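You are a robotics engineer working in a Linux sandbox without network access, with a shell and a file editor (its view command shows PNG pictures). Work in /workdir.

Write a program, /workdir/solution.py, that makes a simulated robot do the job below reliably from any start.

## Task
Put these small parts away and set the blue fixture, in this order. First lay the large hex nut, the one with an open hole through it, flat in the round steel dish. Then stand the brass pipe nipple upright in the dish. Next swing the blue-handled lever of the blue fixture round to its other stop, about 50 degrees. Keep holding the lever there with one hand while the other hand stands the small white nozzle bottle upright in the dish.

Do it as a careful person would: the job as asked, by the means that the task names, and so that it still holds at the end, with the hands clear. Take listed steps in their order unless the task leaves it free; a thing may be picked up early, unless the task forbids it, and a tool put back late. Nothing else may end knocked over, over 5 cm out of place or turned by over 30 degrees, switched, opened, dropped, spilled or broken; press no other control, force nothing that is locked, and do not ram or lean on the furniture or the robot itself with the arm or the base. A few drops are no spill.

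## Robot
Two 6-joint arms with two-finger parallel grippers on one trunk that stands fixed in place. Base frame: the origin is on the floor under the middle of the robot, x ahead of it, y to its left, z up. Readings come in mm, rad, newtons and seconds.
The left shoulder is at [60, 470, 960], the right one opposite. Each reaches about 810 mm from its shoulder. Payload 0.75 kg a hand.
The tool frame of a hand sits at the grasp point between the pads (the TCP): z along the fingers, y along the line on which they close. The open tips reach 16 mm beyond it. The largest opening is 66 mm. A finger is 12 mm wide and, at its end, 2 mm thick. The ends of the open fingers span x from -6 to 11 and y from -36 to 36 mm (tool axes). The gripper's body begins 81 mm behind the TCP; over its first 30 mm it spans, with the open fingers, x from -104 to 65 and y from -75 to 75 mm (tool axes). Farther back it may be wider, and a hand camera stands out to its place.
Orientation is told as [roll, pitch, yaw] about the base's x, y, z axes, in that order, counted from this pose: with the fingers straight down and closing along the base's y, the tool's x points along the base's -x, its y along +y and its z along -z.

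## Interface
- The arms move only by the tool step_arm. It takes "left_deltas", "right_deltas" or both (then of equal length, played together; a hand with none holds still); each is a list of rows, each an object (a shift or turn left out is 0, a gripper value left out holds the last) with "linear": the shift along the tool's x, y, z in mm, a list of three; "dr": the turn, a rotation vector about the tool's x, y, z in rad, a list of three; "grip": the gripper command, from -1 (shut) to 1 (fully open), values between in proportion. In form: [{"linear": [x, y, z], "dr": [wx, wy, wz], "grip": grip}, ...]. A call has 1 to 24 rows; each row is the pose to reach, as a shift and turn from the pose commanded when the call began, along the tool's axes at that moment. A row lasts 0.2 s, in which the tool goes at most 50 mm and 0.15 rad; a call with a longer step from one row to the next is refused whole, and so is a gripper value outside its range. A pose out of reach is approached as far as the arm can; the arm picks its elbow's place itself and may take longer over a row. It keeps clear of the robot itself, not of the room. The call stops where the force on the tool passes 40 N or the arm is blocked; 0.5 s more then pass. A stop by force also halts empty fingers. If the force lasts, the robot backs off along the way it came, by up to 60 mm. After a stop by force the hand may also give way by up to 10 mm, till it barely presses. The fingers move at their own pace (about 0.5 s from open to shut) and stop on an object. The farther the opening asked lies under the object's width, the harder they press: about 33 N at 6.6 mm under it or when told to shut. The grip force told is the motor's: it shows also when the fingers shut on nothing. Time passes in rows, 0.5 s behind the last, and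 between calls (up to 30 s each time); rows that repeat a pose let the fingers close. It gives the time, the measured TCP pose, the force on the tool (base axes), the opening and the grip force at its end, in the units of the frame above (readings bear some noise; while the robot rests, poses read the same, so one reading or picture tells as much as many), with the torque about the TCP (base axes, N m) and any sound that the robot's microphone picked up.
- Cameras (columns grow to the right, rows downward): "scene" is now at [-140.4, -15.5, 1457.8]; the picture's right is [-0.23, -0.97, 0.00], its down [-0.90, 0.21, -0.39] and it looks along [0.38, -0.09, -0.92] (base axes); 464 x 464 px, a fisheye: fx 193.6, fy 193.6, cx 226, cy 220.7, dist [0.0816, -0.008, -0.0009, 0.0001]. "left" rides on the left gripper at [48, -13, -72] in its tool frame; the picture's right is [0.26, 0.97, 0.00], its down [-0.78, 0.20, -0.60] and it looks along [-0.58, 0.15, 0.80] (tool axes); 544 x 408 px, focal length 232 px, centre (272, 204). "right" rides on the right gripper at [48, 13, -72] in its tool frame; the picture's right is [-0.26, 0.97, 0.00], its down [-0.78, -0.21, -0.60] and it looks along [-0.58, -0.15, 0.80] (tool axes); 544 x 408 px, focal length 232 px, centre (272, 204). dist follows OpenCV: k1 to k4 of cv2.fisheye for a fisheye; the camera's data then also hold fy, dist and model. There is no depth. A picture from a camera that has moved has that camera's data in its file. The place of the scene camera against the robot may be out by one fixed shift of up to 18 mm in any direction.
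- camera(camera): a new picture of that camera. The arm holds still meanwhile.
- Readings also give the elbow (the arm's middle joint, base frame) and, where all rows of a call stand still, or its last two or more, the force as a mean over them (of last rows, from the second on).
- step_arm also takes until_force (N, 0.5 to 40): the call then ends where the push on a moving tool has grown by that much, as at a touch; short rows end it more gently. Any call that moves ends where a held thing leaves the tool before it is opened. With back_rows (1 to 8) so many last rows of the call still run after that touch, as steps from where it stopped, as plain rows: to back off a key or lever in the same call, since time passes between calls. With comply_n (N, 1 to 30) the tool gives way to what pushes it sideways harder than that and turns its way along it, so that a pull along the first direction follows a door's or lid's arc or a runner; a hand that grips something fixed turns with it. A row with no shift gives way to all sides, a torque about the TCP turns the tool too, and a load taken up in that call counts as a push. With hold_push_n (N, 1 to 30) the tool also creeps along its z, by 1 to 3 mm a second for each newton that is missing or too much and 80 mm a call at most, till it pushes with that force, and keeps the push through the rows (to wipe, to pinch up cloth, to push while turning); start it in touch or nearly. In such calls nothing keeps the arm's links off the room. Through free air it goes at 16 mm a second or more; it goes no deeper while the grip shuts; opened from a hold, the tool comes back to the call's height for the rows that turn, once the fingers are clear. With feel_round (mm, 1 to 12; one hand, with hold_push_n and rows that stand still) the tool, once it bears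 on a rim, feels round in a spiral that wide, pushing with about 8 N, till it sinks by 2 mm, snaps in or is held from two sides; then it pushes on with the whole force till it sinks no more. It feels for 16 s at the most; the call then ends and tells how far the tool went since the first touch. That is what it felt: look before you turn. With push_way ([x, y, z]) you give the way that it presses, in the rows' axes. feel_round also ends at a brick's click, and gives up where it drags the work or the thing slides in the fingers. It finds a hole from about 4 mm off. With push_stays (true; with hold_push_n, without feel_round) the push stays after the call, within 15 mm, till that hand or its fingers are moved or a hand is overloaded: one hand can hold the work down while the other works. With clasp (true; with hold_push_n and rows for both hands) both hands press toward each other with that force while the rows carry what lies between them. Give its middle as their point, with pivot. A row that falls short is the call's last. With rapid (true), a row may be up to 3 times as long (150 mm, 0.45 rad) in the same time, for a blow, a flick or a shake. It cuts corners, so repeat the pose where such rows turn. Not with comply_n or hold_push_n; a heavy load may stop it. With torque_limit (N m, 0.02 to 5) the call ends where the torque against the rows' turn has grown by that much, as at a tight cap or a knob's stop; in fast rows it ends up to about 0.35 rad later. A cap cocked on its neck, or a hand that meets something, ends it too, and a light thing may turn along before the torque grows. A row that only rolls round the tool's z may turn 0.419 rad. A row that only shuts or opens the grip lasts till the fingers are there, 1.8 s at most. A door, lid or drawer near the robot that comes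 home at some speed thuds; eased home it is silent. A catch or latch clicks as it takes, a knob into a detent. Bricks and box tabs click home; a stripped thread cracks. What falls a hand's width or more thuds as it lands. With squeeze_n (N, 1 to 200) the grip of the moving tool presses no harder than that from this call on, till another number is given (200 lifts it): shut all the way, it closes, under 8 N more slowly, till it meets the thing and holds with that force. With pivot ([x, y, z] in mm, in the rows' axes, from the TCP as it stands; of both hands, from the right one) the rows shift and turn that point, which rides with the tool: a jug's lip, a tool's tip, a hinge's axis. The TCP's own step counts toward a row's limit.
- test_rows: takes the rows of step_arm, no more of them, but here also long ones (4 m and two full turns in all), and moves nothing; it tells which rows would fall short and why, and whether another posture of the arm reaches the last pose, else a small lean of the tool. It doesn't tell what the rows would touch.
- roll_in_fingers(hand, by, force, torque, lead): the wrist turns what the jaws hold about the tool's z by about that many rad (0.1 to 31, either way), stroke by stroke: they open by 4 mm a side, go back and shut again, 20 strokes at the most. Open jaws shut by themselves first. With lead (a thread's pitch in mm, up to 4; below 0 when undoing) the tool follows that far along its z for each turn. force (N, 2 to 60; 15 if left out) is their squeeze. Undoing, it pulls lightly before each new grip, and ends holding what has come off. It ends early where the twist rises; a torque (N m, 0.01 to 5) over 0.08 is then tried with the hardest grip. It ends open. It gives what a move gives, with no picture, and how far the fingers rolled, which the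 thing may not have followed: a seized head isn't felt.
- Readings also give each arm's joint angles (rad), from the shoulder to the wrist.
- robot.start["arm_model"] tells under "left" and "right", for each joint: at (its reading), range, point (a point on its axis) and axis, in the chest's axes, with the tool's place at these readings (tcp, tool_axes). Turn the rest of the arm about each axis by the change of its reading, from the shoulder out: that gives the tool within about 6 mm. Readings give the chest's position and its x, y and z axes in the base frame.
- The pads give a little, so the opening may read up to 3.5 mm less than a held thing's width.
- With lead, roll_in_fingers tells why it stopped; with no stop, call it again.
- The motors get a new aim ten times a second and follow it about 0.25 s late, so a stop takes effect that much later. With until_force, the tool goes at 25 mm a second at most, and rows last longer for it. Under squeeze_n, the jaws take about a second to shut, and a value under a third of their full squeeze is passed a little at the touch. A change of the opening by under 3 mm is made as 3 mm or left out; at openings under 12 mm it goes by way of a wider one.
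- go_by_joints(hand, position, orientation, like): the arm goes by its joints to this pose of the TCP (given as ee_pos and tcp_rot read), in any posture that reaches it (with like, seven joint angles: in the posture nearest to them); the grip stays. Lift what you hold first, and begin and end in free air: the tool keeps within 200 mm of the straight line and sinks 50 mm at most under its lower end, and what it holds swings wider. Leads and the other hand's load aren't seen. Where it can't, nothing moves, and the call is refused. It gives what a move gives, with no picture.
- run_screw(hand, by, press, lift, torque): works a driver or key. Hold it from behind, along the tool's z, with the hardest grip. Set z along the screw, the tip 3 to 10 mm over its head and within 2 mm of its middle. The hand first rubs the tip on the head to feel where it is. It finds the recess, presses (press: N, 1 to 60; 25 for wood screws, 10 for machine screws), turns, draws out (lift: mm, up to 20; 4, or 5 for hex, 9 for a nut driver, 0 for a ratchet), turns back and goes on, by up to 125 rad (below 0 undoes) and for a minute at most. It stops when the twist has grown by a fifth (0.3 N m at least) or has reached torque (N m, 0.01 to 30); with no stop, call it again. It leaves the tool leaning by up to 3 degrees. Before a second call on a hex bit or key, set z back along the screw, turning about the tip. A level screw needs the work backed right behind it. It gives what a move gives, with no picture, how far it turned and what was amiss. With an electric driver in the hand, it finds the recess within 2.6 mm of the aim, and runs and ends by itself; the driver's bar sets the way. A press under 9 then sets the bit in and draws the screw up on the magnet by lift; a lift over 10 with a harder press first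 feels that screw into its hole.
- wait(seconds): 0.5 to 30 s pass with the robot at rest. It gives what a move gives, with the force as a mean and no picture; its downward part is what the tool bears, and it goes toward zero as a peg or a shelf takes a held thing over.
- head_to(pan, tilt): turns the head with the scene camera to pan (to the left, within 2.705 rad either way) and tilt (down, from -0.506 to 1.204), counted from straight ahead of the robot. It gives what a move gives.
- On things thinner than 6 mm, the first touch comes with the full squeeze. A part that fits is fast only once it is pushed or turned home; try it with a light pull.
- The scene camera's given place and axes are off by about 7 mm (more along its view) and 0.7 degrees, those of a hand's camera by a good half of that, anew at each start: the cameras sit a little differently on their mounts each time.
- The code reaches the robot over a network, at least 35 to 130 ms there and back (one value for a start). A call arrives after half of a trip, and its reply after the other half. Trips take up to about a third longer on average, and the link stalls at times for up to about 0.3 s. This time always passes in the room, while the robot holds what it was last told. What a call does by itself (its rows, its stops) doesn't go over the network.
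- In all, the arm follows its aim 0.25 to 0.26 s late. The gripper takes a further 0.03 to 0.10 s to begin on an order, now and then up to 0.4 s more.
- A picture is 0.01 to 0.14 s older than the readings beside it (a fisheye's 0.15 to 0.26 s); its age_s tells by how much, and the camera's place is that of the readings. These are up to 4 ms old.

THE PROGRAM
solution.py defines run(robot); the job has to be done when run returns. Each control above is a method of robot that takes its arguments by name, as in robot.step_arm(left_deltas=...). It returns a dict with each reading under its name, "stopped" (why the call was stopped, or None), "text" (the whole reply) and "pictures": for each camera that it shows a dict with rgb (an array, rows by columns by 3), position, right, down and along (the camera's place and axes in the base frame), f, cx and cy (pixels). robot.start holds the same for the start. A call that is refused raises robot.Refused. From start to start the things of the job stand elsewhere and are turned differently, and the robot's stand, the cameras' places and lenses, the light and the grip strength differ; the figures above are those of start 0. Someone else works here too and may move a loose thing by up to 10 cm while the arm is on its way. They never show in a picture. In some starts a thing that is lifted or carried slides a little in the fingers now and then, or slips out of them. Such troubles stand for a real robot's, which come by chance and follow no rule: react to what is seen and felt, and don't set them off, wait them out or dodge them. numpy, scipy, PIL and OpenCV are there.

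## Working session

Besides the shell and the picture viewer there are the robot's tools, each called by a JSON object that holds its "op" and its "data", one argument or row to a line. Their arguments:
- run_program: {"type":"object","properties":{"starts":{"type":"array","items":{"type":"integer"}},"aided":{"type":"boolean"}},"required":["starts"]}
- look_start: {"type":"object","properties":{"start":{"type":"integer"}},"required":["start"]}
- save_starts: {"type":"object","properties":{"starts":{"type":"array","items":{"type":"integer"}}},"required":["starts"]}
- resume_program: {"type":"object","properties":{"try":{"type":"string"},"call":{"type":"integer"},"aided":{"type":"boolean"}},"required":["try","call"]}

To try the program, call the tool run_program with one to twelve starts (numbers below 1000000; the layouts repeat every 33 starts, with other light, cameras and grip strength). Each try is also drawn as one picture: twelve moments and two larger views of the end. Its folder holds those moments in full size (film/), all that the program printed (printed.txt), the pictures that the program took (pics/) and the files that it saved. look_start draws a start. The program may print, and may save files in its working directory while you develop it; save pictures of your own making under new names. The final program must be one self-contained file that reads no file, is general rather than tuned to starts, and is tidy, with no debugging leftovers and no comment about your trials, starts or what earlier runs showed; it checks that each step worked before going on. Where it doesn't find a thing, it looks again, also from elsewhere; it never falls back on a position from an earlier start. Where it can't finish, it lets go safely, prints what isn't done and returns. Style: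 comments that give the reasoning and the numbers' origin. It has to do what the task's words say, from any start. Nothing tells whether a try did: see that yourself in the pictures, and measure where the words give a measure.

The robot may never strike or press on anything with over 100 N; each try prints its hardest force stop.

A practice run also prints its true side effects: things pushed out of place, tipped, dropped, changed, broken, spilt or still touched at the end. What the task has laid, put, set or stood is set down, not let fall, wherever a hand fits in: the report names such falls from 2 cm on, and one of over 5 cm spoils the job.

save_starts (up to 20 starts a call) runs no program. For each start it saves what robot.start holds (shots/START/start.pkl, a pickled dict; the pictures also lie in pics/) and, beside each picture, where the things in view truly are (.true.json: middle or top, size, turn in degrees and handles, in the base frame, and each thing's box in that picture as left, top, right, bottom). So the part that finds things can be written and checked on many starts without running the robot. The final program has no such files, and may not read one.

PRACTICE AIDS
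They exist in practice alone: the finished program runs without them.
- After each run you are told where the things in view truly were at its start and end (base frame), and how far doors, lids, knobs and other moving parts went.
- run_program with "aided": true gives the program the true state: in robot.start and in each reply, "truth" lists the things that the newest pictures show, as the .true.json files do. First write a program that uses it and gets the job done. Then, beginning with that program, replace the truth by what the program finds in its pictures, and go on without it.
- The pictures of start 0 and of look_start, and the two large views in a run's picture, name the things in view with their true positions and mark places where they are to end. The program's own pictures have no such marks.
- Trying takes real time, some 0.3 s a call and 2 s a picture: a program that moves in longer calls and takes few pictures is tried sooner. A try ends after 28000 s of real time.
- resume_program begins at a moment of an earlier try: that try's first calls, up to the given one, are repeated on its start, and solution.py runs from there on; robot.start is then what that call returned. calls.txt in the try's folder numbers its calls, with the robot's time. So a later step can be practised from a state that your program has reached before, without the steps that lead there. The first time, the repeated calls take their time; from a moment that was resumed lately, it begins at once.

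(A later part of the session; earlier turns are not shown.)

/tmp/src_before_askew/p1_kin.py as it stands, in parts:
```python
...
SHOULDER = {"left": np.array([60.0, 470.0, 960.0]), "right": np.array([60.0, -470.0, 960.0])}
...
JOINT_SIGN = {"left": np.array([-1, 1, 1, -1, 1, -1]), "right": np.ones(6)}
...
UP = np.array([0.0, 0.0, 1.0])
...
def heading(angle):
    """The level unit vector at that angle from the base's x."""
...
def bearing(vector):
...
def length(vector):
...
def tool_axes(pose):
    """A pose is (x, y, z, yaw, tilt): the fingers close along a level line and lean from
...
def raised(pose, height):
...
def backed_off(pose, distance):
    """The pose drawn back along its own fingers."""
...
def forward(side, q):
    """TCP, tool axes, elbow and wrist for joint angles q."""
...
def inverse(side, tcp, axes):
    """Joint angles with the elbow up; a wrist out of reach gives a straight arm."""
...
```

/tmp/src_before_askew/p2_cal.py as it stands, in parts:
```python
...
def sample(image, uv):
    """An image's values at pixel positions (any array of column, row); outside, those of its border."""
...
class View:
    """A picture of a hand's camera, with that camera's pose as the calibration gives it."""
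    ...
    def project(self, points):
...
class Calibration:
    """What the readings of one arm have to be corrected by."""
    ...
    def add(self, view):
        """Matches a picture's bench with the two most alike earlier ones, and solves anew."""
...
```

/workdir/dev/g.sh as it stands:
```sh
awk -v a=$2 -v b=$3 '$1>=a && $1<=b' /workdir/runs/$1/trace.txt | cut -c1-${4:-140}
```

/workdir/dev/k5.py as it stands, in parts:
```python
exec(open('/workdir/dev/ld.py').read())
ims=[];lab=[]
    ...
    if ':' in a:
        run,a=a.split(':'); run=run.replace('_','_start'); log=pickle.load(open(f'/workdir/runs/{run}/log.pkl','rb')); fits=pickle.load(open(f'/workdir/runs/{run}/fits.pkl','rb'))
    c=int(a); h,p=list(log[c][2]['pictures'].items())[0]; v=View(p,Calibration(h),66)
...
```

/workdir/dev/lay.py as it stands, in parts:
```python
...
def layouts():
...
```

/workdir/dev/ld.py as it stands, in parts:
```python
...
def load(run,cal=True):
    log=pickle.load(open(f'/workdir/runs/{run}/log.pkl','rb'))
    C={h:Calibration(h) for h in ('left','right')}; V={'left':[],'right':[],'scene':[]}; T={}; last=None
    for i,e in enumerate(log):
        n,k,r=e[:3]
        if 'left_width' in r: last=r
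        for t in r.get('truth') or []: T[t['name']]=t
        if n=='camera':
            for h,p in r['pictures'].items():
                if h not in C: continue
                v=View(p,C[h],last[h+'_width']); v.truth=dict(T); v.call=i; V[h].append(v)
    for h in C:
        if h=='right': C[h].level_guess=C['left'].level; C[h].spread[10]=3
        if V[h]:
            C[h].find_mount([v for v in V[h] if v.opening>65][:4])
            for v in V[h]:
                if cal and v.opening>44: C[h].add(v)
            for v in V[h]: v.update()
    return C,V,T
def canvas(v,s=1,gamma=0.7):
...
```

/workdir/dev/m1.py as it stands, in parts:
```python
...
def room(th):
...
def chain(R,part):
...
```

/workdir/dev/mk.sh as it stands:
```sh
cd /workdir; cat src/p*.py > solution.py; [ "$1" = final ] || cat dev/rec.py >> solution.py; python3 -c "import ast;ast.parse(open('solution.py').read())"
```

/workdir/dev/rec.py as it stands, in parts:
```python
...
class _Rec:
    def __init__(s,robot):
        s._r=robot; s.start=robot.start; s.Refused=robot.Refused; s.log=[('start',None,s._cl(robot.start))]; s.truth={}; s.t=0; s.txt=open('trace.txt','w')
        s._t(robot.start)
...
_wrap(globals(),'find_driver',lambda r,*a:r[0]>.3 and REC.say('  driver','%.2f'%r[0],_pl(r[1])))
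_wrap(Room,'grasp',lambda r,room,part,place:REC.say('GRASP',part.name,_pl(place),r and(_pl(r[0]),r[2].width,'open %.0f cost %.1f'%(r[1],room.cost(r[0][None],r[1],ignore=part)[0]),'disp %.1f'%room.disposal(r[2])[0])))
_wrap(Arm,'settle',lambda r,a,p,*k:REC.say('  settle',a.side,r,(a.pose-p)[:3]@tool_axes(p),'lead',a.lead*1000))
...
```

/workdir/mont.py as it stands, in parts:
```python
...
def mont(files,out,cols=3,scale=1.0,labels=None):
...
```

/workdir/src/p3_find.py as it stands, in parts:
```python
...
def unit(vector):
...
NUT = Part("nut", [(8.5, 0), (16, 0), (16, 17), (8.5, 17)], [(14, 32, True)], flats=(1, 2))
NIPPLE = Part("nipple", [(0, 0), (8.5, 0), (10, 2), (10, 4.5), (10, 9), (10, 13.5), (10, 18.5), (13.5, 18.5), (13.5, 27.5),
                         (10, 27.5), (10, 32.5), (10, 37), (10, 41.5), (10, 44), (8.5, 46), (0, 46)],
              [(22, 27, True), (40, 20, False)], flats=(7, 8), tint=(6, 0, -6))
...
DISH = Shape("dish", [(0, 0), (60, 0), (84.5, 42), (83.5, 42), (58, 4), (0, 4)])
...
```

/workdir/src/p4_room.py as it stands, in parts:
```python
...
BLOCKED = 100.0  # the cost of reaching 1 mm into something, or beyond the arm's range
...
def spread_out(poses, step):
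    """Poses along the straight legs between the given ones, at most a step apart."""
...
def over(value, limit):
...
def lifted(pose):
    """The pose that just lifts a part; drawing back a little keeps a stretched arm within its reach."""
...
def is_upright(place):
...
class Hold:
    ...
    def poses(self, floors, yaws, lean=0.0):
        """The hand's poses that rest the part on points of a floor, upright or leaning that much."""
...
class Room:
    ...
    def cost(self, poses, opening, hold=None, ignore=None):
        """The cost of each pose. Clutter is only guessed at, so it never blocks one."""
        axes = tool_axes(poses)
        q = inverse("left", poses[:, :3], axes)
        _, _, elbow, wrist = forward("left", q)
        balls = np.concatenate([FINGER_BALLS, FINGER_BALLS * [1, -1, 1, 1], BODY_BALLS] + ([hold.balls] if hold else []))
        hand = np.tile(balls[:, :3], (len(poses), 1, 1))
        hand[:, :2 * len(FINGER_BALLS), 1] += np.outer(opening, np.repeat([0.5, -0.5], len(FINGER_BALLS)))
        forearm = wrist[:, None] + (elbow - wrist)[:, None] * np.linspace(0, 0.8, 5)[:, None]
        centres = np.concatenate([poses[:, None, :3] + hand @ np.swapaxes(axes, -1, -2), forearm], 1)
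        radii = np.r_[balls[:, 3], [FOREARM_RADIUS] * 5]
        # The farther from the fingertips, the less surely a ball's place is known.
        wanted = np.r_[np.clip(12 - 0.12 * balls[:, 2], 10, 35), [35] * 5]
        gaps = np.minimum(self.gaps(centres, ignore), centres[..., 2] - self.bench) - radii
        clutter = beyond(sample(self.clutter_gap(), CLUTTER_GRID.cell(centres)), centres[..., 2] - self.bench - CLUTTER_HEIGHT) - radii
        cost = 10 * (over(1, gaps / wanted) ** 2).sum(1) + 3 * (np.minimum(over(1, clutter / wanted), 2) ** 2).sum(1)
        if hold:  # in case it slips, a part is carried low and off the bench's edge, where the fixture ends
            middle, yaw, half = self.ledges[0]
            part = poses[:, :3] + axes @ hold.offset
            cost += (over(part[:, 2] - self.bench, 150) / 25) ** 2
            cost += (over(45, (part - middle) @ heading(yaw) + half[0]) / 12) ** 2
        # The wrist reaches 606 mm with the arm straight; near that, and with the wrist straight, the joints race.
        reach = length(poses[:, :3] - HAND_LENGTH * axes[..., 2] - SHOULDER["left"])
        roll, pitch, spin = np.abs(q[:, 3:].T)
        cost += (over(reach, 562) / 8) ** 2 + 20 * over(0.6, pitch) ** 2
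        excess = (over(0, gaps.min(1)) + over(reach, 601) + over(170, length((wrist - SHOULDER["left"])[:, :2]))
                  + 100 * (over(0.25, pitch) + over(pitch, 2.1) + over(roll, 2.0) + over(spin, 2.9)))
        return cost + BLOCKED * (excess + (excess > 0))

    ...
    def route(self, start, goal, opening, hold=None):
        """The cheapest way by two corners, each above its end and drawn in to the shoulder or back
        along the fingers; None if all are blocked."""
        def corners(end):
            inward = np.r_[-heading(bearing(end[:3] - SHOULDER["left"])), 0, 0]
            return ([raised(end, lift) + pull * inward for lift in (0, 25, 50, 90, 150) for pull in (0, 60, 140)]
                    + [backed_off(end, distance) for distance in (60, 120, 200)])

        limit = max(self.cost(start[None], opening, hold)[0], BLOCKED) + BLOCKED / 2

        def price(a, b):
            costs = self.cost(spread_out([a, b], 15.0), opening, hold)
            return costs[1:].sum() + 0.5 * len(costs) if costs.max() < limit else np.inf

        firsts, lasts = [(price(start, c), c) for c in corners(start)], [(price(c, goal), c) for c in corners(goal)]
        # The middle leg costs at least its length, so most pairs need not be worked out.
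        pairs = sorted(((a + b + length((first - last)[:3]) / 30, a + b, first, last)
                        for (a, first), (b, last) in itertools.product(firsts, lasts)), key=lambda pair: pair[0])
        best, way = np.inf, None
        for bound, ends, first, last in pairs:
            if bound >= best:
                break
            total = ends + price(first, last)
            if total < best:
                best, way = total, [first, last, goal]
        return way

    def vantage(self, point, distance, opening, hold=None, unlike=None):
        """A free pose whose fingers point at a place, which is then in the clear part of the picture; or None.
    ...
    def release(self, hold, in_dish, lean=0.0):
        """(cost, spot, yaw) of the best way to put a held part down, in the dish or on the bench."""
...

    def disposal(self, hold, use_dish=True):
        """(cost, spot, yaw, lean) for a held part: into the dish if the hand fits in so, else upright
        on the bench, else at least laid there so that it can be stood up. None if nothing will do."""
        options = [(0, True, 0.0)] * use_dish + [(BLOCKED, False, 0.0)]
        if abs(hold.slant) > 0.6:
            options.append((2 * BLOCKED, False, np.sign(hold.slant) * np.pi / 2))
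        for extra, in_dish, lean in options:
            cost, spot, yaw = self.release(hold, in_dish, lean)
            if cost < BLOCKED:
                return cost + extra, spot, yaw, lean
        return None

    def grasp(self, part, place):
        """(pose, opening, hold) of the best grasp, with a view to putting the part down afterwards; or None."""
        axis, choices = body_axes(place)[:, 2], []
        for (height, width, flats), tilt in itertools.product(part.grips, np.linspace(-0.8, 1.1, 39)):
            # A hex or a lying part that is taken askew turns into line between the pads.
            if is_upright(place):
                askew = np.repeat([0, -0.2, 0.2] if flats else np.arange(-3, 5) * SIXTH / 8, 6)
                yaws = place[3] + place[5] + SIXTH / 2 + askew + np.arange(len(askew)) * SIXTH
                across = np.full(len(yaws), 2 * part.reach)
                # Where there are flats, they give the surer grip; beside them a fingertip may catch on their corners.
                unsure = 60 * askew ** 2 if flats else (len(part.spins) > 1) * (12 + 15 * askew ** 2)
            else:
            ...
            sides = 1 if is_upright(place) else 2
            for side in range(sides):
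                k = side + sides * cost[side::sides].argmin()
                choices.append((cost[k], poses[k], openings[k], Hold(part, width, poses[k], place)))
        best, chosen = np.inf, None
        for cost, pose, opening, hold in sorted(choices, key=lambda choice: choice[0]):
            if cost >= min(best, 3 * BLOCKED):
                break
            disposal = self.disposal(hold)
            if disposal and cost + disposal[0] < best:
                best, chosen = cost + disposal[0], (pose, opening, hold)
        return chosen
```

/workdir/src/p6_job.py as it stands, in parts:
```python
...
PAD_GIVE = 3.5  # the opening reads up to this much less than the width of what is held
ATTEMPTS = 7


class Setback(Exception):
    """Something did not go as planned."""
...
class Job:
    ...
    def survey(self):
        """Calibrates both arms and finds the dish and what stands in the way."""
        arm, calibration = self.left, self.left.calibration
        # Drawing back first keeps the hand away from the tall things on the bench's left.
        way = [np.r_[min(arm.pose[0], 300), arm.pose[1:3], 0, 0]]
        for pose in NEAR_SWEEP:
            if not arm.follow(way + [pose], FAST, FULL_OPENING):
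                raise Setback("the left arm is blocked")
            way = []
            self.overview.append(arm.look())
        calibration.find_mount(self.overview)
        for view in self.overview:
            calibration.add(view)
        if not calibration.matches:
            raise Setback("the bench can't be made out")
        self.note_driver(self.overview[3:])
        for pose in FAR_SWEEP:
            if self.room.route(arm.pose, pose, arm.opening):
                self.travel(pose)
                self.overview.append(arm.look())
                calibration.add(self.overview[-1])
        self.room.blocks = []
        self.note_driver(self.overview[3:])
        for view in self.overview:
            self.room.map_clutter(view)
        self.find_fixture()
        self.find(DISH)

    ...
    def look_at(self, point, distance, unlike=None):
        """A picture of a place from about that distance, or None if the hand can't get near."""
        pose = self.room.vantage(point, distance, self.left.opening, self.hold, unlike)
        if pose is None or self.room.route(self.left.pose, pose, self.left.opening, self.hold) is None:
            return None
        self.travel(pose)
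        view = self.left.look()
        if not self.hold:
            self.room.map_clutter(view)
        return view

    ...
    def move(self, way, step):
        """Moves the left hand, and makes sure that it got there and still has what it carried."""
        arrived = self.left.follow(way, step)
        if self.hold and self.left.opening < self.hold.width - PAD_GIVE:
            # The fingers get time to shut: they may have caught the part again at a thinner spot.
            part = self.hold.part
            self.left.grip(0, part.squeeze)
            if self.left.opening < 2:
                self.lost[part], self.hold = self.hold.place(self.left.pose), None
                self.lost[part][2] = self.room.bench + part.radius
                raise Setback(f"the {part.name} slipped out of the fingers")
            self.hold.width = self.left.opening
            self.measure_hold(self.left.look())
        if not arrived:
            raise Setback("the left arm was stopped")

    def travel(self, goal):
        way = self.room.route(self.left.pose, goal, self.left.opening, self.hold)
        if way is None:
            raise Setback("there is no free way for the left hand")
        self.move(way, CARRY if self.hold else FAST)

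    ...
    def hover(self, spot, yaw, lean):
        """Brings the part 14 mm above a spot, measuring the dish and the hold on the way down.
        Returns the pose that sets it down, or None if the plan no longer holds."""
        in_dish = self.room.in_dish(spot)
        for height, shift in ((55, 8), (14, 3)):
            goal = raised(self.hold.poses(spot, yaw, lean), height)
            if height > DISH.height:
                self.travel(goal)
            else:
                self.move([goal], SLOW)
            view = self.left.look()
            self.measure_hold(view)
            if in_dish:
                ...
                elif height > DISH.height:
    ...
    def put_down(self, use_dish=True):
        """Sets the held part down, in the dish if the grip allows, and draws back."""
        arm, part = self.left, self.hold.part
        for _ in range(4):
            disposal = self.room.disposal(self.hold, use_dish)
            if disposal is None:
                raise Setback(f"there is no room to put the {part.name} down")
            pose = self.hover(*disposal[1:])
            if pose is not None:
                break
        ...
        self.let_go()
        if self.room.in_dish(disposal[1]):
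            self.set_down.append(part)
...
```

View /workdir/v/a.png

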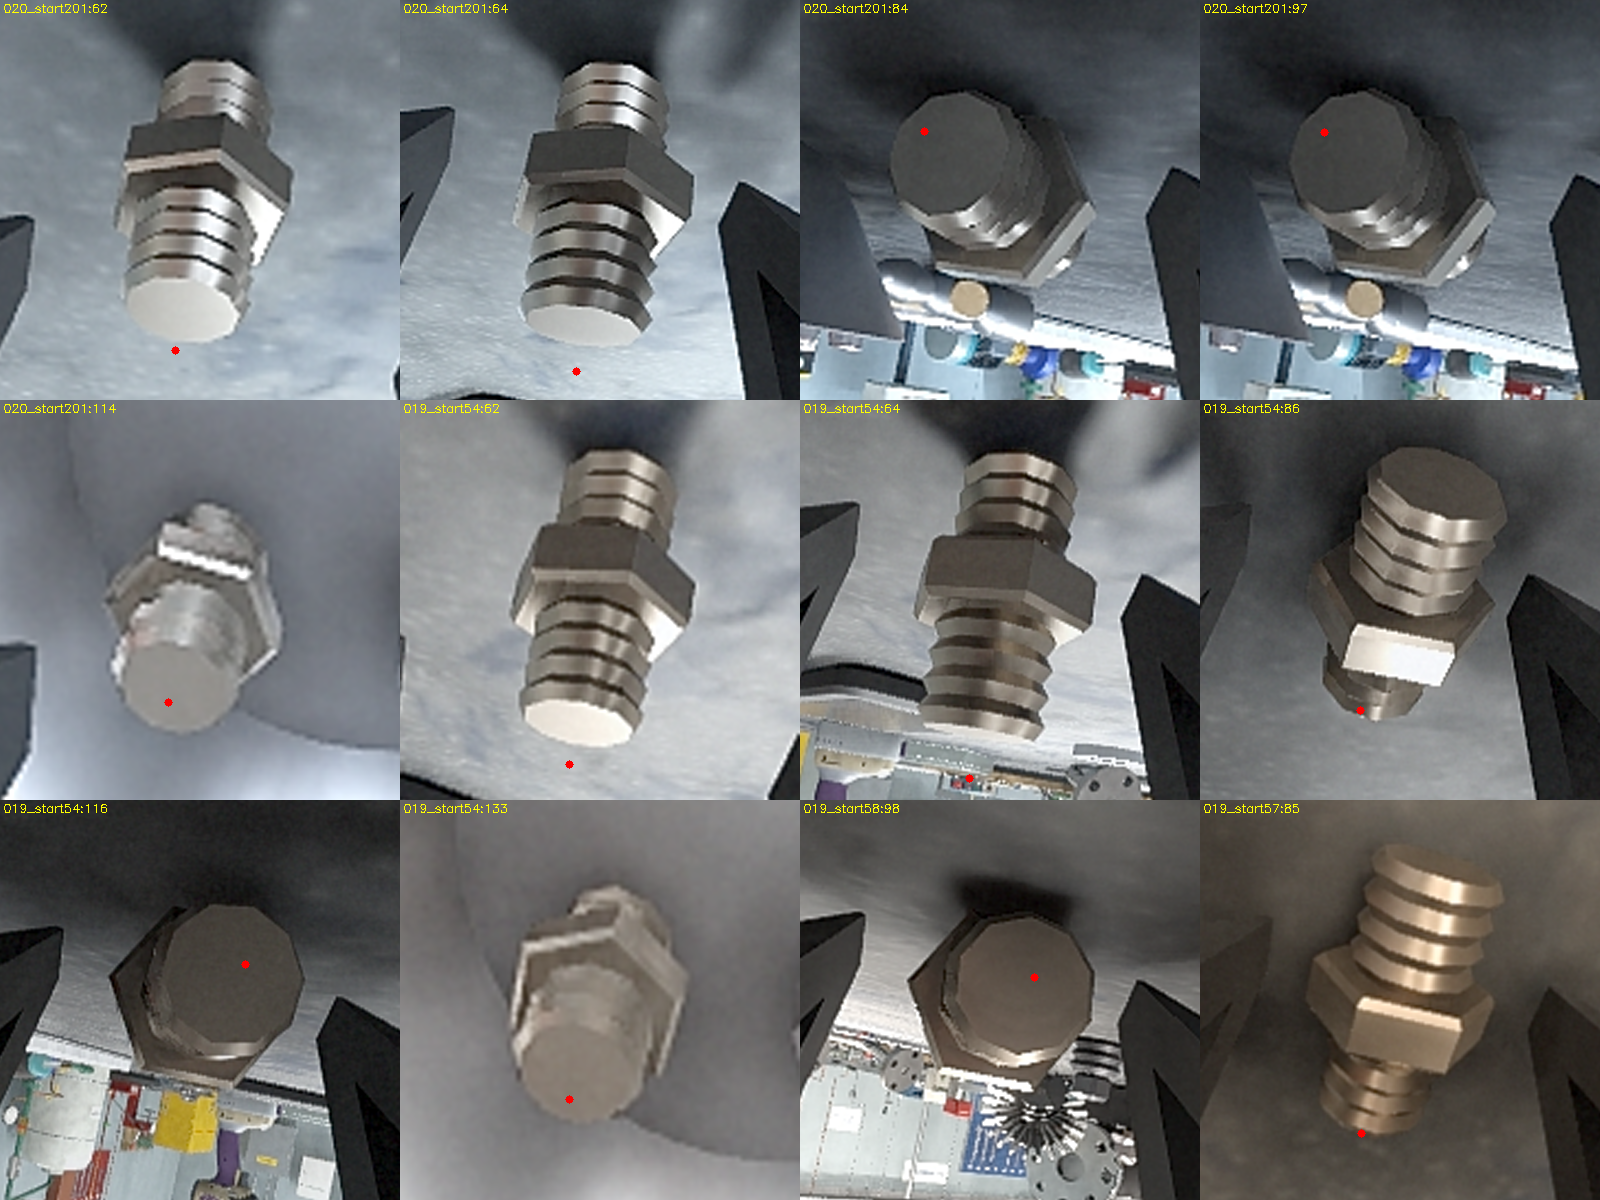

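```bash
cd /workdir; cat > dev/k6.py <<'E'
exec(open('/workdir/dev/ld.py').read())
C=[]
for f in sorted(glob.glob('runs/01[2-9]_*/fits.pkl')+glob.glob('runs/02*/fits.pkl')):
    fits=pickle.load(open(f,'rb')); first=True
    tr_=open(f.replace('fits.pkl','trace.txt')).read().splitlines(); slip=[int(l.split()[0]) for l in tr_ if 'nipple slipped' in l]
    for call,name,place,rating,pl,ax in fits:
        if name=='nipple' and rating>.55 and is_upright(place) and place[2]<910 and (not slip or call<slip[0]):
            s=pl-place[:3]; el=np.degrees(np.arcsin(unit(s)[2]))
            if length(s)<115 and el<22: C.append((el,length(s),f,call,place,pl,ax))
C.sort(key=lambda c:c[0]); print(len(C)); ims=[];lab=[];seen=set()
for el,d,f,call,place,pl,ax in C:
    if f in seen: continue
    seen.add(f); log=pickle.load(open(f.replace('fits.pkl','log.pkl'),'rb')); v=View(log[call][2]['pictures']['left'],Calibration('left'),66); v.place,v.axes=pl,ax
    u=unit(np.cross(UP,pl-place[:3])); hs,us=np.mgrid[28:-28:-.1,-18:18:.1]
    im=sample(canvas(v),v.project(place[:3]+hs[...,None]*UP+us[...,None]*u))
    for h in(-23,0,23): im[280-10*h,:40]=(0,255,0); im[280-10*h,-40:]=(0,255,0)
    ims.append(im); lab.append('%s %d el%.0f'%(f[5:-9],call,el))
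    if len(ims)==8: break
mont(ims,'v/a.png',4,1.0,lab)
E
python3 dev/k6.py
```

```text
20
```

View /workdir/v/a.png

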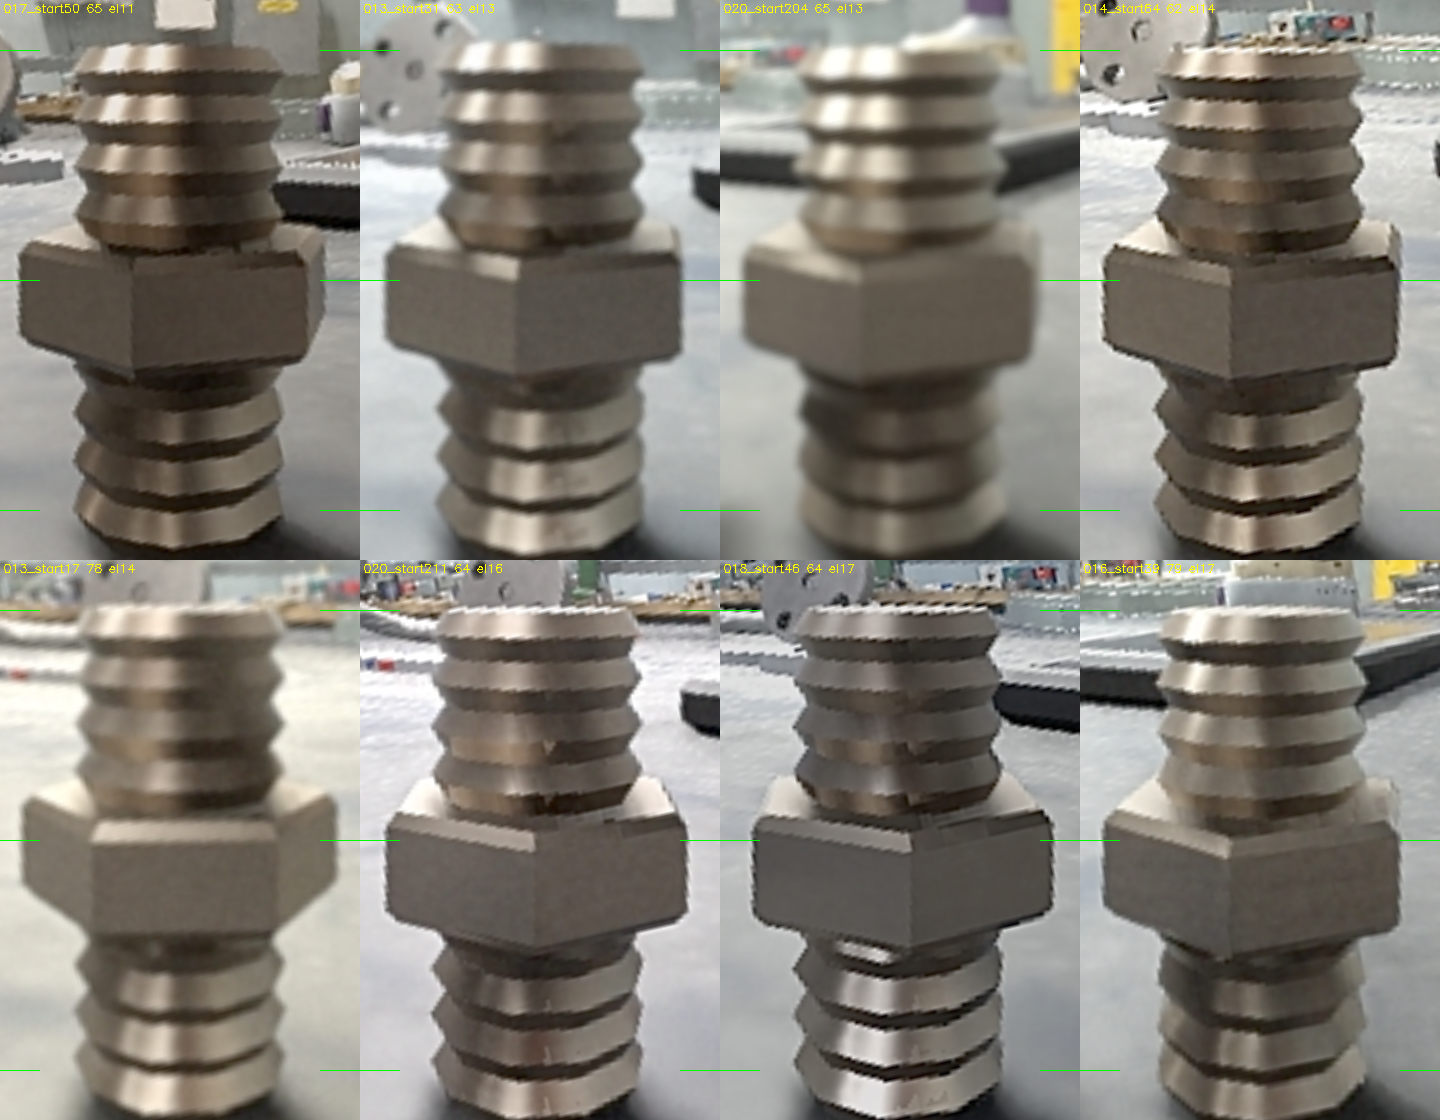

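```bash
cd /workdir; cat > dev/k7.py <<'E'
exec(open('/workdir/dev/ld.py').read())
# bottom height of the carried part along each carry
for run in sys.argv[1:]:
    log=pickle.load(open(f'runs/{run}/log.pkl','rb')); prev=None; z0=None
    for i,(n,k,r) in enumerate(log):
        if n=='step_arm' and 'left_deltas' in k:
            if prev is not None and 15<prev['left_width']<35 and prev['left_gripper_force']>8:
                q=np.array(prev['left_joint angles'])[[0,1,3,4,5,6]]*JOINT_SIGN['left']; p,ax,_,_=forward('left',q)
                if z0 is None: z0=p[2]
                P=p+np.array([d['linear'] for d in k['left_deltas']])@ax.T
                if len(P)>8: print(run,i,'w%.0f'%prev['left_width'],'rows',len(P),'h',(P[:,2]-z0).round().astype(int)[::2].tolist(),(r['stopped'] or '')[:18])
            else: z0=None
        if 'left_width' in r: prev=r
E
python3 dev/k7.py 020_start200 020_start201 020_start202 020_start203 020_start204 020_start205
```

```text
020_start200 43 w33 rows 20 h [28, 64, 62, 61, 60, 59, 58, 56, 56, 56] stopped in row 9 (
020_start200 61 w33 rows 16 h [40, 80, 71, 67, 63, 59, 56, 56] 
020_start200 86 w26 rows 16 h [33, 42, 45, 47, 50, 53, 56, 56] 
020_start200 129 w27 rows 24 h [20, 9, 4, 0, -5, -9, -14, -18, -22, -26, -30, -30] 
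020_start201 43 w32 rows 21 h [32, 69, 67, 65, 63, 61, 59, 58, 56, 56, 56] 
020_start201 68 w26 rows 24 h [22, 34, 46, 58, 63, 62, 61, 60, 60, 59, 58, 42] stopped in row 14 
020_start201 101 w19 rows 24 h [33, 66, 59, 60, 62, 63, 64, 65, 65, 65, 65, 64] 
020_start201 102 w19 rows 17 h [74, 73, 73, 72, 72, 71, 70, 70, 70] 
020_start201 145 w27 rows 24 h [15, 14, 10, 8, 5, 3, 2, -1, -2, -16, -11, -10] 
020_start201 148 w27 rows 9 h [-28, -40, -51, -62, -74] 
020_start202 43 w33 rows 14 h [40, 80, 71, 66, 61, 56, 56] 
020_start202 68 w26 rows 19 h [27, 71, 64, 62, 60, 59, 57, 56, 55, 55] 
020_start202 111 w27 rows 24 h [19, 12, 10, 9, 7, 6, 4, 3, 2, 2, 0, 0] 
020_start203 43 w33 rows 24 h [36, 72, 88, 98, 93, 88, 83, 78, 73, 68, 63, 58] 
020_start203 69 w19 rows 24 h [21, 50, 80, 94, 89, 84, 78, 74, 69, 65, 60, 55] 
020_start203 72 w19 rows 9 h [54, 42, 31, 19, 8] 
020_start203 113 w27 rows 24 h [17, 16, 14, 12, 11, 9, 8, 7, 5, 4, 3, 2] 
020_start204 43 w33 rows 24 h [33, 66, 99, 138, 171, 150, 134, 119, 103, 87, 72, 57] 
020_start204 69 w26 rows 24 h [28, 47, 66, 85, 103, 103, 102, 100, 99, 98, 72, 46] 
020_start204 113 w27 rows 24 h [17, 10, 9, 8, 7, 6, 6, 6, 4, 4, 5, 6] 
020_start204 116 w27 rows 9 h [-16, -28, -39, -50, -62] 
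020_start205 44 w33 rows 23 h [37, 73, 109, 98, 92, 86, 61, 60, 54, 48, 45, 45] 
020_start205 69 w26 rows 24 h [32, 63, 64, 64, 64, 62, 62, 62, 62, 62, 62, 63] 
020_start205 70 w26 rows 14 h [67, 55, 54, 54, 54, 54, 54] 
020_start205 112 w27 rows 24 h [12, 17, 18, 21, 24, 26, 29, 30, 32, 22, -14, -29] 
020_start205 114 w27 rows 10 h [-8, -19, -30, -41, -52] 
```

```bash
cd /workdir; python3 - <<'E'
p='src/p4_room.py'; s=open(p).read()
s=s.replace("np.linspace(-0.8, 1.1, 39)","np.linspace(-0.8, 1.3, 43)").replace("over(reach, 601)","over(reach, 604)")
open(p,'w').write(s)
E
cat > dev/m2.py <<'E'
exec(open('/workdir/dev/m1.py').read().split("if __name__")[0])
L=layouts()
for part,ds in ((NIPPLE,(760,775,786,792,798,802,806,810)),(NUT,(740,760,770,778,784))):
  for d in ds:
    R=room(L[209%33]); R.things[part]=np.r_[SHOULDER['left'][:2]+d*heading(-0.25)[:2],880+part.height/2,0,0,0.3]
    if part is NUT: R.things[NIPPLE][:2]=[600,450]
    else: R.things[NUT][:3]=R.things[DISH][:3]+[30,0,-8]
    print(part.name,d,*chain(R,part),R.vantage(R.things[part]*0+np.r_[SHOULDER['left'][:2]+d*heading(-0.25)[:2],900,0,0,0],125,66) is not None,flush=True)
E
python3 dev/m2.py; sh dev/mk.sh; tail -5 runs/020_start209/calls.txt | cut -c1-150
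```

```text
88 159.3 s step_arm
89 161.7 s step_arm
90 161.8 s camera
91 164.0 s step_arm
92 165.4 s step_armTraceback (most recent call last):
  File "/workdir/dev/m2.py", line 1, in <module>
    exec(open('/workdir/dev/m1.py').read().split("if __name__")[0])
    ~~~~^^^^^^^^^^^^^^^^^^^^^^^^^^^^^^^^^^^^^^^^^^^^^^^^^^^^^^^^^^^
  File "<string>", line 2
    exec(open('/workdir/dev/lay.py').read().split("
                                                  ^
SyntaxError: unterminated string literal (detected at line 2)
```

```bash
cd /workdir; sed -i '1s/.*/exec(open("\/workdir\/dev\/m1.py").read().split("\\nif __name__")[0])/' dev/m2.py; python3 dev/m2.py
```

```text
nipple 760 True ['(-5/60 a0 w20 c10 d9 t60)'] True
nipple 775 True ['(-20/60 a0 w20 c23 d9 t60)'] True
nipple 786 True ['(-28/69 a0 w20 c30 d21 t69 NOWAY)'] True
nipple 792 True ['(-28/72 a0 w20 c39 d33 t72 NOWAY)'] True
nipple 798 False ['NOGRASP'] True
nipple 802 False ['NOGRASP'] True
nipple 806 False ['NOGRASP'] True
nipple 810 False ['NOGRASP'] True
nut 740 True ['(-13/49 a0 w32 c18 d36 t49)'] True
nut 760 True ['(-13/52 a0 w32 c33 d45 t52)'] True
nut 770 True ['(-24/57 a0 w32 c43 d122 t57)', '(-40/-3 a0 w32 c4 d5 t-3)'] True
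nut 778 True ['(-24/60 a0 w32 c237 d211 t-30)', '(5/52 a0 w32 c3 d28 t-38)'] True
nut 784 False ['NOGRASP'] True
```

```bash
cd /workdir; cat > dev/m3.py <<'E'
exec(open("/workdir/dev/m1.py").read().split("\nif __name__")[0])
L=layouts(); part=NIPPLE; d=786
R=room(L[209%33]); R.things[part]=np.r_[SHOULDER['left'][:2]+d*heading(-0.25)[:2],880+part.height/2,0,0,0.3]; R.things[NUT][:3]=R.things[DISH][:3]+[30,0,-8]
pose,op,hold=R.grasp(part,R.things[part]); R.things.pop(part); dd=R.disposal(hold); p=hold.poses(*dd[1:])
print(R.things[DISH],pose[:3],np.degrees(pose[3:]),p[:3],np.degrees(p[3:]))
for way in ([lifted(pose),raised(p,55)],[raised(lifted(pose),50),raised(p,105)]):
  P=spread_out(way,30); q=inverse('left',P[:,:3],tool_axes(P))
  for a,b,c in zip(P,q,R.cost(P,hold.width,hold)): print(a[:3],np.degrees(b).round(),round(c))
E
python3 dev/m3.py
```

```text
[365.  101.  901.    0.    0.   -1.1] [815.1 278.9 926.1] [-27.8  68.8] [347.3  74.  930.1] [-8.4 68.8]
[806.9 283.3 941.7] [-10.  62.  35. -48.  23.  53.] 16
[779.8 271.  944.2] [-12.  53.  52. -63.  16.  68.] 3
[752.8 258.7 946.8] [-14.  47.  63. -82.  11.  86.] 714
[725.8 246.4 949.3] [ -16.   42.   73. -110.    8.  113.] 1231
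[698.7 234.  951.9] [ -19.   37.   80. -148.    7.  150.] 7213
[671.7 221.7 954.4] [ -22.   33.   87. -180.    9.  180.] 14810
[644.7 209.4 957. ] [ -25.   30.   93.  160.   12. -162.] 8479
[617.6 197.1 959.5] [ -29.   27.   97.  147.   15. -151.] 5702
[590.6 184.8 962.1] [ -32.   24.  102.  137.   19. -143.] 3941
[563.6 172.5 964.6] [ -37.   22.  105.  128.   23. -138.] 2494
[536.5 160.2 967.2] [ -41.   19.  108.  121.   27. -133.] 1237
[509.5 147.8 969.7] [ -45.   18.  110.  115.   31. -130.] 106
[482.5 135.5 972.3] [ -50.   16.  112.  109.   35. -127.] 0
[455.4 123.2 974.9] [ -55.   15.  113.  103.   40. -125.] 2
[428.4 110.9 977.4] [ -60.   15.  113.   98.   44. -123.] 0
[401.4  98.6 980. ] [ -65.   15.  113.   93.   49. -122.] 0
[374.3  86.3 982.5] [ -70.   15.  112.   89.   54. -121.] 0
[347.3  74.  985.1] [ -74.   16.  110.   85.   59. -120.] 0
[806.9 283.3 991.7] [-10.  61.  27. -37.  29.  40.] 23
[779.8 271.  994.2] [-12.  50.  48. -45.  20.  49.] 4
[752.8 258.7 996.8] [-14.  43.  60. -52.  14.  56.] 229
[725.8 246.4 999.3] [-16.  38.  69. -60.   8.  63.] 1123
[ 698.7  234.  1001.9] [-19.  33.  77. -76.   4.  78.] 1920
[ 671.7  221.7 1004.4] [ -22.   29.   84. -179.    2.  179.] 15810
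[ 644.7  209.4 1007. ] [ -25.   25.   90.  132.    5. -134.] 4676
[ 617.6  197.1 1009.5] [ -29.   22.   94.  121.   10. -125.] 2021
[ 590.6  184.8 1012.1] [ -32.   19.   99.  114.   14. -120.] 140
[ 563.6  172.5 1014.6] [ -37.   17.  102.  109.   19. -117.] 2
[ 536.5  160.2 1017.2] [ -41.   14.  105.  104.   23. -115.] 1
[ 509.5  147.8 1019.7] [ -45.   12.  107.  100.   28. -113.] 0
[ 482.5  135.5 1022.3] [ -50.   11.  109.   96.   33. -112.] 0
[ 455.4  123.2 1024.9] [ -55.   10.  109.   92.   39. -111.] 0
[ 428.4  110.9 1027.4] [ -60.   10.  109.   89.   44. -110.] 0
[ 401.4   98.6 1030. ] [ -65.   10.  109.   86.   49. -110.] 0
[ 374.3   86.3 1032.5] [ -70.   10.  108.   83.   55. -110.] 0
[ 347.3   74.  1035.1] [ -74.   11.  106.   80.   60. -110.] 0
```

```bash
cd /workdir; python3 - <<'E'
p='src/p4_room.py'; s=open(p).read()
s=s.replace('''        """The cheapest way by two corners, each above its end and drawn in to the shoulder or back
        along the fingers; None if all are blocked."""
        def corners(end):
            inward = np.r_[-heading(bearing(end[:3] - SHOULDER["left"])), 0, 0]
            return ([raised(end, lift) + pull * inward for lift in (0, 25, 50, 90, 150) for pull in (0, 60, 140)]
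                    + [backed_off(end, distance) for distance in (60, 120, 200)])
''','''        """The cheapest way by two corners, each above its end and drawn in to the shoulder or back
        along the fingers; None if all are blocked."""
        def corners(end):
            inward = np.r_[-heading(bearing(end[:3] - SHOULDER["left"])), 0, 0]
            poses = [raised(end, lift) + pull * inward for lift in (0, 25, 50, 90, 150) for pull in (0, 60, 140)]
            if end[4] > 1:  # a nearly level hand may have to dip, or it would come in line with the forearm
                poses += [np.r_[pose[:4], 0.7] for pose in poses[3:12]]
            return poses + [backed_off(end, distance) for distance in (60, 120, 200)]
''')
s=s.replace('''    def disposal(self, hold, use_dish=True):
        """(cost, spot, yaw, lean) for a held part: into the dish if the hand fits in so, else upright
        on the bench, else at least laid there so that it can be stood up. None if nothing will do."""
        options = [(0, True, 0.0)] * use_dish + [(BLOCKED, False, 0.0)]
        if abs(hold.slant) > 0.6:
            options.append((2 * BLOCKED, False, np.sign(hold.slant) * np.pi / 2))
        for extra, in_dish, lean in options:
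            cost, spot, yaw = self.release(hold, in_dish, lean)
            if cost < BLOCKED:
                return cost + extra, spot, yaw, lean
        return None
''','''    def disposals(self, hold, use_dish=True):
        """Yields (cost, spot, yaw, lean) for the ways in which the hand can put a part down, best first:
        into the dish, upright on the bench, or at least laid there so that it can be stood up."""
        options = [(0, True, 0.0)] * use_dish + [(BLOCKED, False, 0.0)]
        if abs(hold.slant) > 0.6:
            options.append((2 * BLOCKED, False, np.sign(hold.slant) * np.pi / 2))
        for extra, in_dish, lean in options:
            cost, spot, yaw = self.release(hold, in_dish, lean)
            if cost < BLOCKED:
                yield cost + extra, spot, yaw, lean
''')
s=s.replace('''            disposal = self.disposal(hold)
            if disposal and cost + disposal[0] < best:
                best, chosen = cost + disposal[0], (pose, opening, hold)
''','''            total = cost + next(self.disposals(hold), [np.inf])[0]
            if total < best:
                best, chosen = total, (pose, opening, hold)
''')
open(p,'w').write(s)
p='src/p6_job.py'; s=open(p).read()
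s=s.replace('''        for height, shift in ((55, 8), (14, 3)):''','''        for height, shift in ((OVER_RIM, 8), (14, 3)):''')
s=s.replace('''            disposal = self.room.disposal(self.hold, use_dish)
            if disposal is None:
                raise Setback(f"there is no room to put the {part.name} down")
            pose = self.hover(*disposal[1:])
''','''            for _, spot, yaw, lean in self.room.disposals(self.hold, use_dish):
                if self.can_reach(raised(self.hold.poses(spot, yaw, lean), OVER_RIM)):
                    break
            else:
                raise Setback(f"there is no room to put the {part.name} down")
            pose = self.hover(spot, yaw, lean)
''').replace("        if self.room.in_dish(disposal[1]):","        if self.room.in_dish(spot):")
s=s.replace("        arm, part = self.left, self.hold.part\n        for _ in range(4):","        part = self.hold.part\n        for _ in range(4):")
s=s.replace('''    def travel(self, goal):
''','''    def can_reach(self, goal):
        return self.room.route(self.left.pose, goal, self.left.opening, self.hold) is not None

    def travel(self, goal):
''')
s=s.replace("        if pose is None or self.room.route(self.left.pose, pose, self.left.opening, self.hold) is None:","        if pose is None or not self.can_reach(pose):")
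s=s.replace("            if self.room.route(arm.pose, pose, arm.opening):","            if self.can_reach(pose):")
s=s.replace("ATTEMPTS = 7\n","OVER_RIM = 55.0  # a part is brought over its spot at this height, which clears the dish's rim by 17 mm\nATTEMPTS = 7\n")
open(p,'w').write(s)
for p in ('dev/rec.py','dev/m1.py','dev/m3.py','dev/d2.py'):
    s=open(p).read(); s=s.replace("room.disposal(r[2])","next(room.disposals(r[2]))").replace("R.disposal(hold)","next(R.disposals(hold),None)"); open(p,'w').write(s)
E
python3 dev/m2.py | head -4; sh dev/mk.sh
```

```text
nipple 760 True ['(-5/60 a0 w20 c10 d9 t60)'] True
nipple 775 True ['(-20/60 a0 w20 c23 d9 t60)'] True
nipple 786 True ['(-28/69 a0 w20 c30 d21 t69)'] True
nipple 792 True ['(-28/72 a0 w20 c39 d33 t72)'] TrueTraceback (most recent call last):
  File "/workdir/dev/m2.py", line 8, in <module>
    print(part.name,d,*chain(R,part),R.vantage(R.things[part]*0+np.r_[SHOULDER['left'][:2]+d*heading(-0.25)[:2],900,0,0,0],125,66) is not None,flush=True)
    ~~~~~^^^^^^^^^^^^^^^^^^^^^^^^^^^^^^^^^^^^^^^^^^^^^^^^^^^^^^^^^^^^^^^^^^^^^^^^^^^^^^^^^^^^^^^^^^^^^^^^^^^^^^^^^^^^^^^^^^^^^^^^^^^^^^^^^^^^^^^^^^^^^^^^^
BrokenPipeError: [Errno 32] Broken pipe
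Exception ignored on flushing sys.stdout:
BrokenPipeError: [Errno 32] Broken pipe
```

{"op": "resume_program", "data": {
  "try": "020_start209",
  "call": 72,
  "aided": true
}}

```text
start 209: the program ran to its end; ended at 377 s after 144 calls; force stops 1, the hardest at 40 N; side effects: none; picture: runs/021_start209/film.png
truly, at the start (base frame, mm): heavy hex nut middle [563.0, 384.0, 888.0], turned -125.0 degrees; steel sorting dish middle [365.0, 101.0, 901.0], turned -92.0 degrees; brass pipe nipple middle [741.0, 315.0, 903.0], turned -10.0 degrees; blue holding fixture swing arm middle [527.0, -408.0, 896.0], turned to 0.0 degrees (shut 0.0, open 50.0); thread lock bottle middle [340.0, -150.0, 1002.0], turned 90.0 degrees; hammer middle [565.0, 30.0, 896.0], turned 94.0 degrees
truly, at the end (base frame, mm): heavy hex nut middle [397.0, 107.0, 892.0], turned -142.0 degrees; steel sorting dish middle [365.0, 101.0, 901.0], turned -92.0 degrees; brass pipe nipple middle [352.0, 72.0, 907.0], turned -15.0 degrees; blue holding fixture swing arm middle [553.0, -347.0, 896.0], turned to 50.0 degrees (shut 0.0, open 50.0); thread lock bottle middle [347.0, 122.0, 921.0], turned 77.0 degrees; hammer middle [565.0, 30.0, 896.0], turned 94.0 degrees; small combination spanner middle [820.0, -49.0, 899.0], turned 110.0 degrees
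truly, parts that move: blue holding fixture swing arm turns from 0 (shut) to 50 (open) degrees: 0 at the start, 0 to 50 on the way, 50 at the end; impact driver trigger slides from 0 (shut) to 6 (open) mm: -0 at the start, -0 to -0 on the way, -0 at the end; impact driver socket turns from 0 (shut) to 360 (open) degrees: 0 at the start, 0 to 0 on the way, 0 at the end; impact driver battery catch turns from 0 (shut) to 12 (open) degrees: -0 at the start, -0 to -0 on the way, -0 at the end
SETBACK 66 the nipple is not where it was
STOP 69 stopped in row 4 (left hand): the force on the tool passed its limit a
The nut, the nipple and the bottle are in the dish, and the lever is at its other stop.
cpu 43 calls 145 t 376.8
```

```bash
cd /workdir; sh dev/g.sh 021_start209 52 100 150
```

```text
52 t216   grip left 48 -> 48.2 0.1
53 t218   move [404.6 112.7 942.6 | -17 -3] err [-1.9  0.  -1.9] w 48.2
54 t220   move [407.8 111.7 1006.5 | -17 -3] err [-1.4  0.1  0.3] w 48.2
55 t222   grip left 66 -> 65.9 0.1
56 t225   move [351.6 126.2 1018.2 | -50 11] err [-1.5 -2.8  1.2] w 65.9
57 t225 look_at [367.  108.  900.6] [350.1 123.3 1019.4 | -49 12]
57 t225   track dish 0.69/0.69 [366.8 108.3 902.4 | 0 0 0] d [-0.3  0.3  1.8] true [365.0, 101.0, 901.0] y-92.0 t0 
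57 t225   track nut 0.72/0.72 [399.8 114.3 892.5 | -17 0 26] d [ 1.  -0.6 -1.1] true [397.0, 107.0, 892.0] y-142.0 t0 
58 t236   move [722.9 284.2 979.1 | 4 52] err [ 3.4  6.  -4.3] w 65.9
59 t236 look_at [820.6 291.  901.4] [726.3 290.2 974.8 | 5 51]
59 t236   match nipple upright 0.65 [826.0 291.9 901.1 | 0 0 26] true [822.0, 277.0, 903.0] y-11.0 t0 
59 t236 GRASP nipple [826.0 291.9 901.1 | 0 0 26] ('[819.5 295.2 924.1 | -27 69]', 20, 'open 51 cost 30.6', 'disp 22.7')
60 t242   move [727.8 341.1 964.0 | -27 69] err [-1.4 -3.3  2.9] w 65.9
61 t244   grip left 51 -> 51.0 0.1
62 t244   track nipple 0.39/0.58 [825.2 291.2 901.4 | 0 0 23] d [-0.8 -0.8  0.3] true [822.0, 277.0, 903.0] y-11.0 t0 
63 t245   move [781.2 313.2 940.7 | -27 69] err [ 2.9 -0.3 -0.9] w 51.0
64 t245   track nipple 0.43/0.26 [824.1 291.3 901.7 | 0 0 22] d [-1.1  0.2  0.3] true [822.0, 277.0, 903.0] y-11.0 t0 
65 t248   move [817.6 294.6 924.8 | -27 69] err [ 3.  -0.9  2.5] w 51.0
66 t248   track nipple 0.12/0.17 [824.1 291.0 902.4 | 0 0 23] d [-0.1 -0.3  0.7] true [822.0, 277.0, 903.0] y-11.0 t0 
66 t248 SETBACK the nipple is not where it was
68 t250   grip left 51 -> 51.0 0.0
69 t252 STOP stopped in row 4 (left hand): the force on the tool passed its limit at 40 N (the readings are from after the stop); the commanded pose i
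71 t260   move [728.8 313.6 979.4 | -13 52] err [-0.4  0.4  5.3] w 51.0
72 t260 look_at [824.1 291.3 901.7] [728.3 314.0 984.7 | -13 52]
72 t260   match nipple upright 0.83 [822.5 291.3 902.9 | 0 0 20] true [822.0, 277.0, 903.0] y-11.0 t0 
72 t260 GRASP nipple [822.5 291.3 902.9 | 0 0 20] ('[815.5 291.6 926.3 | -3 66]', 20, 'open 51 cost 24.3', 'disp 16.1')
73 t266   move [715.2 296.2 971.2 | -3 66] err [ 1.   0.  -1.4] w 51.0
74 t267   grip left 51 -> 51.0 0.1
75 t267   track nipple 0.42/0.63 [822.7 290.9 901.6 | 0 0 22] d [ 0.2 -0.4 -1.2] true [822.0, 277.0, 903.0] y-11.0 t0 
76 t269   move [774.7 293.1 943.4 | -3 66] err [ 0.2  0.4 -0.1] w 51.0
77 t269   track nipple 0.41/0.62 [823.4 291.1 902.2 | 0 0 21] d [0.7 0.2 0.6] true [822.0, 277.0, 903.0] y-11.0 t0 
78 t272   move [816.4 291.4 925.7 | -3 66] err [ 1.3  2.6 -0.1] w 51.0
79 t272   track nipple 0.35/0.53 [824.2 291.2 902.8 | 0 0 20] d [0.8 0.1 0.5] true [822.0, 277.0, 903.0] y-11.0 t0 
79 t272   settle left True [0.4 2.5 0.6] lead [ -1.8 -11.7  18.9  15.7 -10.9 -21. ]
80 t274   grip left 0 -> 19.5 26.1
81 t275   move [808.1 291.9 942.3 | -3 66] err [-1.2  0.1 -9.2] w 19.5
82 t275   measure_hold nipple 0.47/0.70 [812.8 291.3 911.2 | -2 3 23] d [-0.   3.4  0.1] true [812.0, 277.0, 911.0] y-10.0 t1 
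82 t275   hold [18.7 -0.  14.5] slant 68.2 tilt 65.6
84 t283   move [350.2 80.9 986.0 | -8 68] err [-0.9  2.4  1.5] w 19.3
85 t283   measure_hold nipple 0.46/0.44 [357.6 82.5 966.0 | -7 -2 23] d [0.2 0.1 0.9] true [354.0, 75.0, 965.0] y-15.0 t4 
85 t283   hold [18.7 -0.  14.5] slant 68.2 tilt 69.9
85 t283   track dish 0.36/0.36 [359.2 105.5 901.2 | 0 0 0] d [-7.5 -2.8 -1.1] true [365.0, 101.0, 901.0] y-92.0 t0 
86 t286   move [342.7 78.1 943.9 | -8 68] err [4.  1.1 2.6] w 19.3
87 t286   measure_hold nipple 0.28/0.42 [353.9 78.3 924.3 | -8 -0 23] d [0.1 0.1 0.8] true [351.0, 71.0, 924.0] y-15.0 t4 
87 t286   hold [18.7 -0.  14.5] slant 68.2 tilt 69.3
87 t286   track dish 0.30/0.30 [363.9 110.0 900.3 | 0 0 0] d [ 4.7  4.5 -0.9] true [365.0, 101.0, 901.0] y-92.0 t0 
87 t286 HOVER [347.3 82.6 929.0 | -8 68] cost 14.9
88 t287   move [347.3 82.6 928.0 | -8 68] err [-1.4 -2.5  2.5] w 19.3
89 t288   push [ 1.  -0.3 -0.4] [347.0 79.8 930.1 | -8 69] [-3.1, 4.1, 6.5]
91 t290   grip left 34 -> 34.3 0.1
92 t292   move [313.7 84.7 942.9 | -8 69] err [ 0.4  0.8 -1.6] w 34.3
93 t294   move [254.5 93.3 965.7 | -8 69] err [-0.2 -0.5 -2.4] w 34.3
94 t296   grip left 66 -> 65.9 0.0
95 t302   move [348.5 128.2 1017.9 | -50 11] err [-0.9 -4.8 10.7] w 65.9
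96 t302 look_at [363.9 110.  900.3] [347.6 123.4 1028.6 | -50 14]
96 t302   track dish 0.67/0.67 [366.9 108.0 902.2 | 0 0 0] d [ 3.  -2.   1.9] true [365.0, 101.0, 901.0] y-92.0 t0 
96 t302   track nut 0.69/0.69 [400.1 113.9 891.8 | -17 0 26] d [ 0.2 -0.1 -0.5] true [397.0, 107.0, 892.0] y-142.0 t0 
96 t302   track nipple 0.35/0.45 [355.2 79.3 908.4 | -8 0 26] d [-1.6  2.4 -1. ] true [352.0, 72.0, 907.0] y-15.0 t0 
97 t304   grip right 52 -> 51.9 0.1
99 t305   sight_lever lever 0.54/0.81 [544.9 -416.7 892.7 | -48 90 0] d [-0.1  0.2  0.8] true [527.0, -408.0, 896.0] y t 0.0
99 t305   lever 0.82 [545.3 -417.1 891.7 | -48 89 0]
99 t305 PIVOT [ 483.3 -347.8  892. ] -48.2 true [527.0, -408.0, 896.0] y t 0.0
```

```bash
cd /workdir; python3 dev/f1.py 3 021_209:64 66 79
```

```text
(no output)
```

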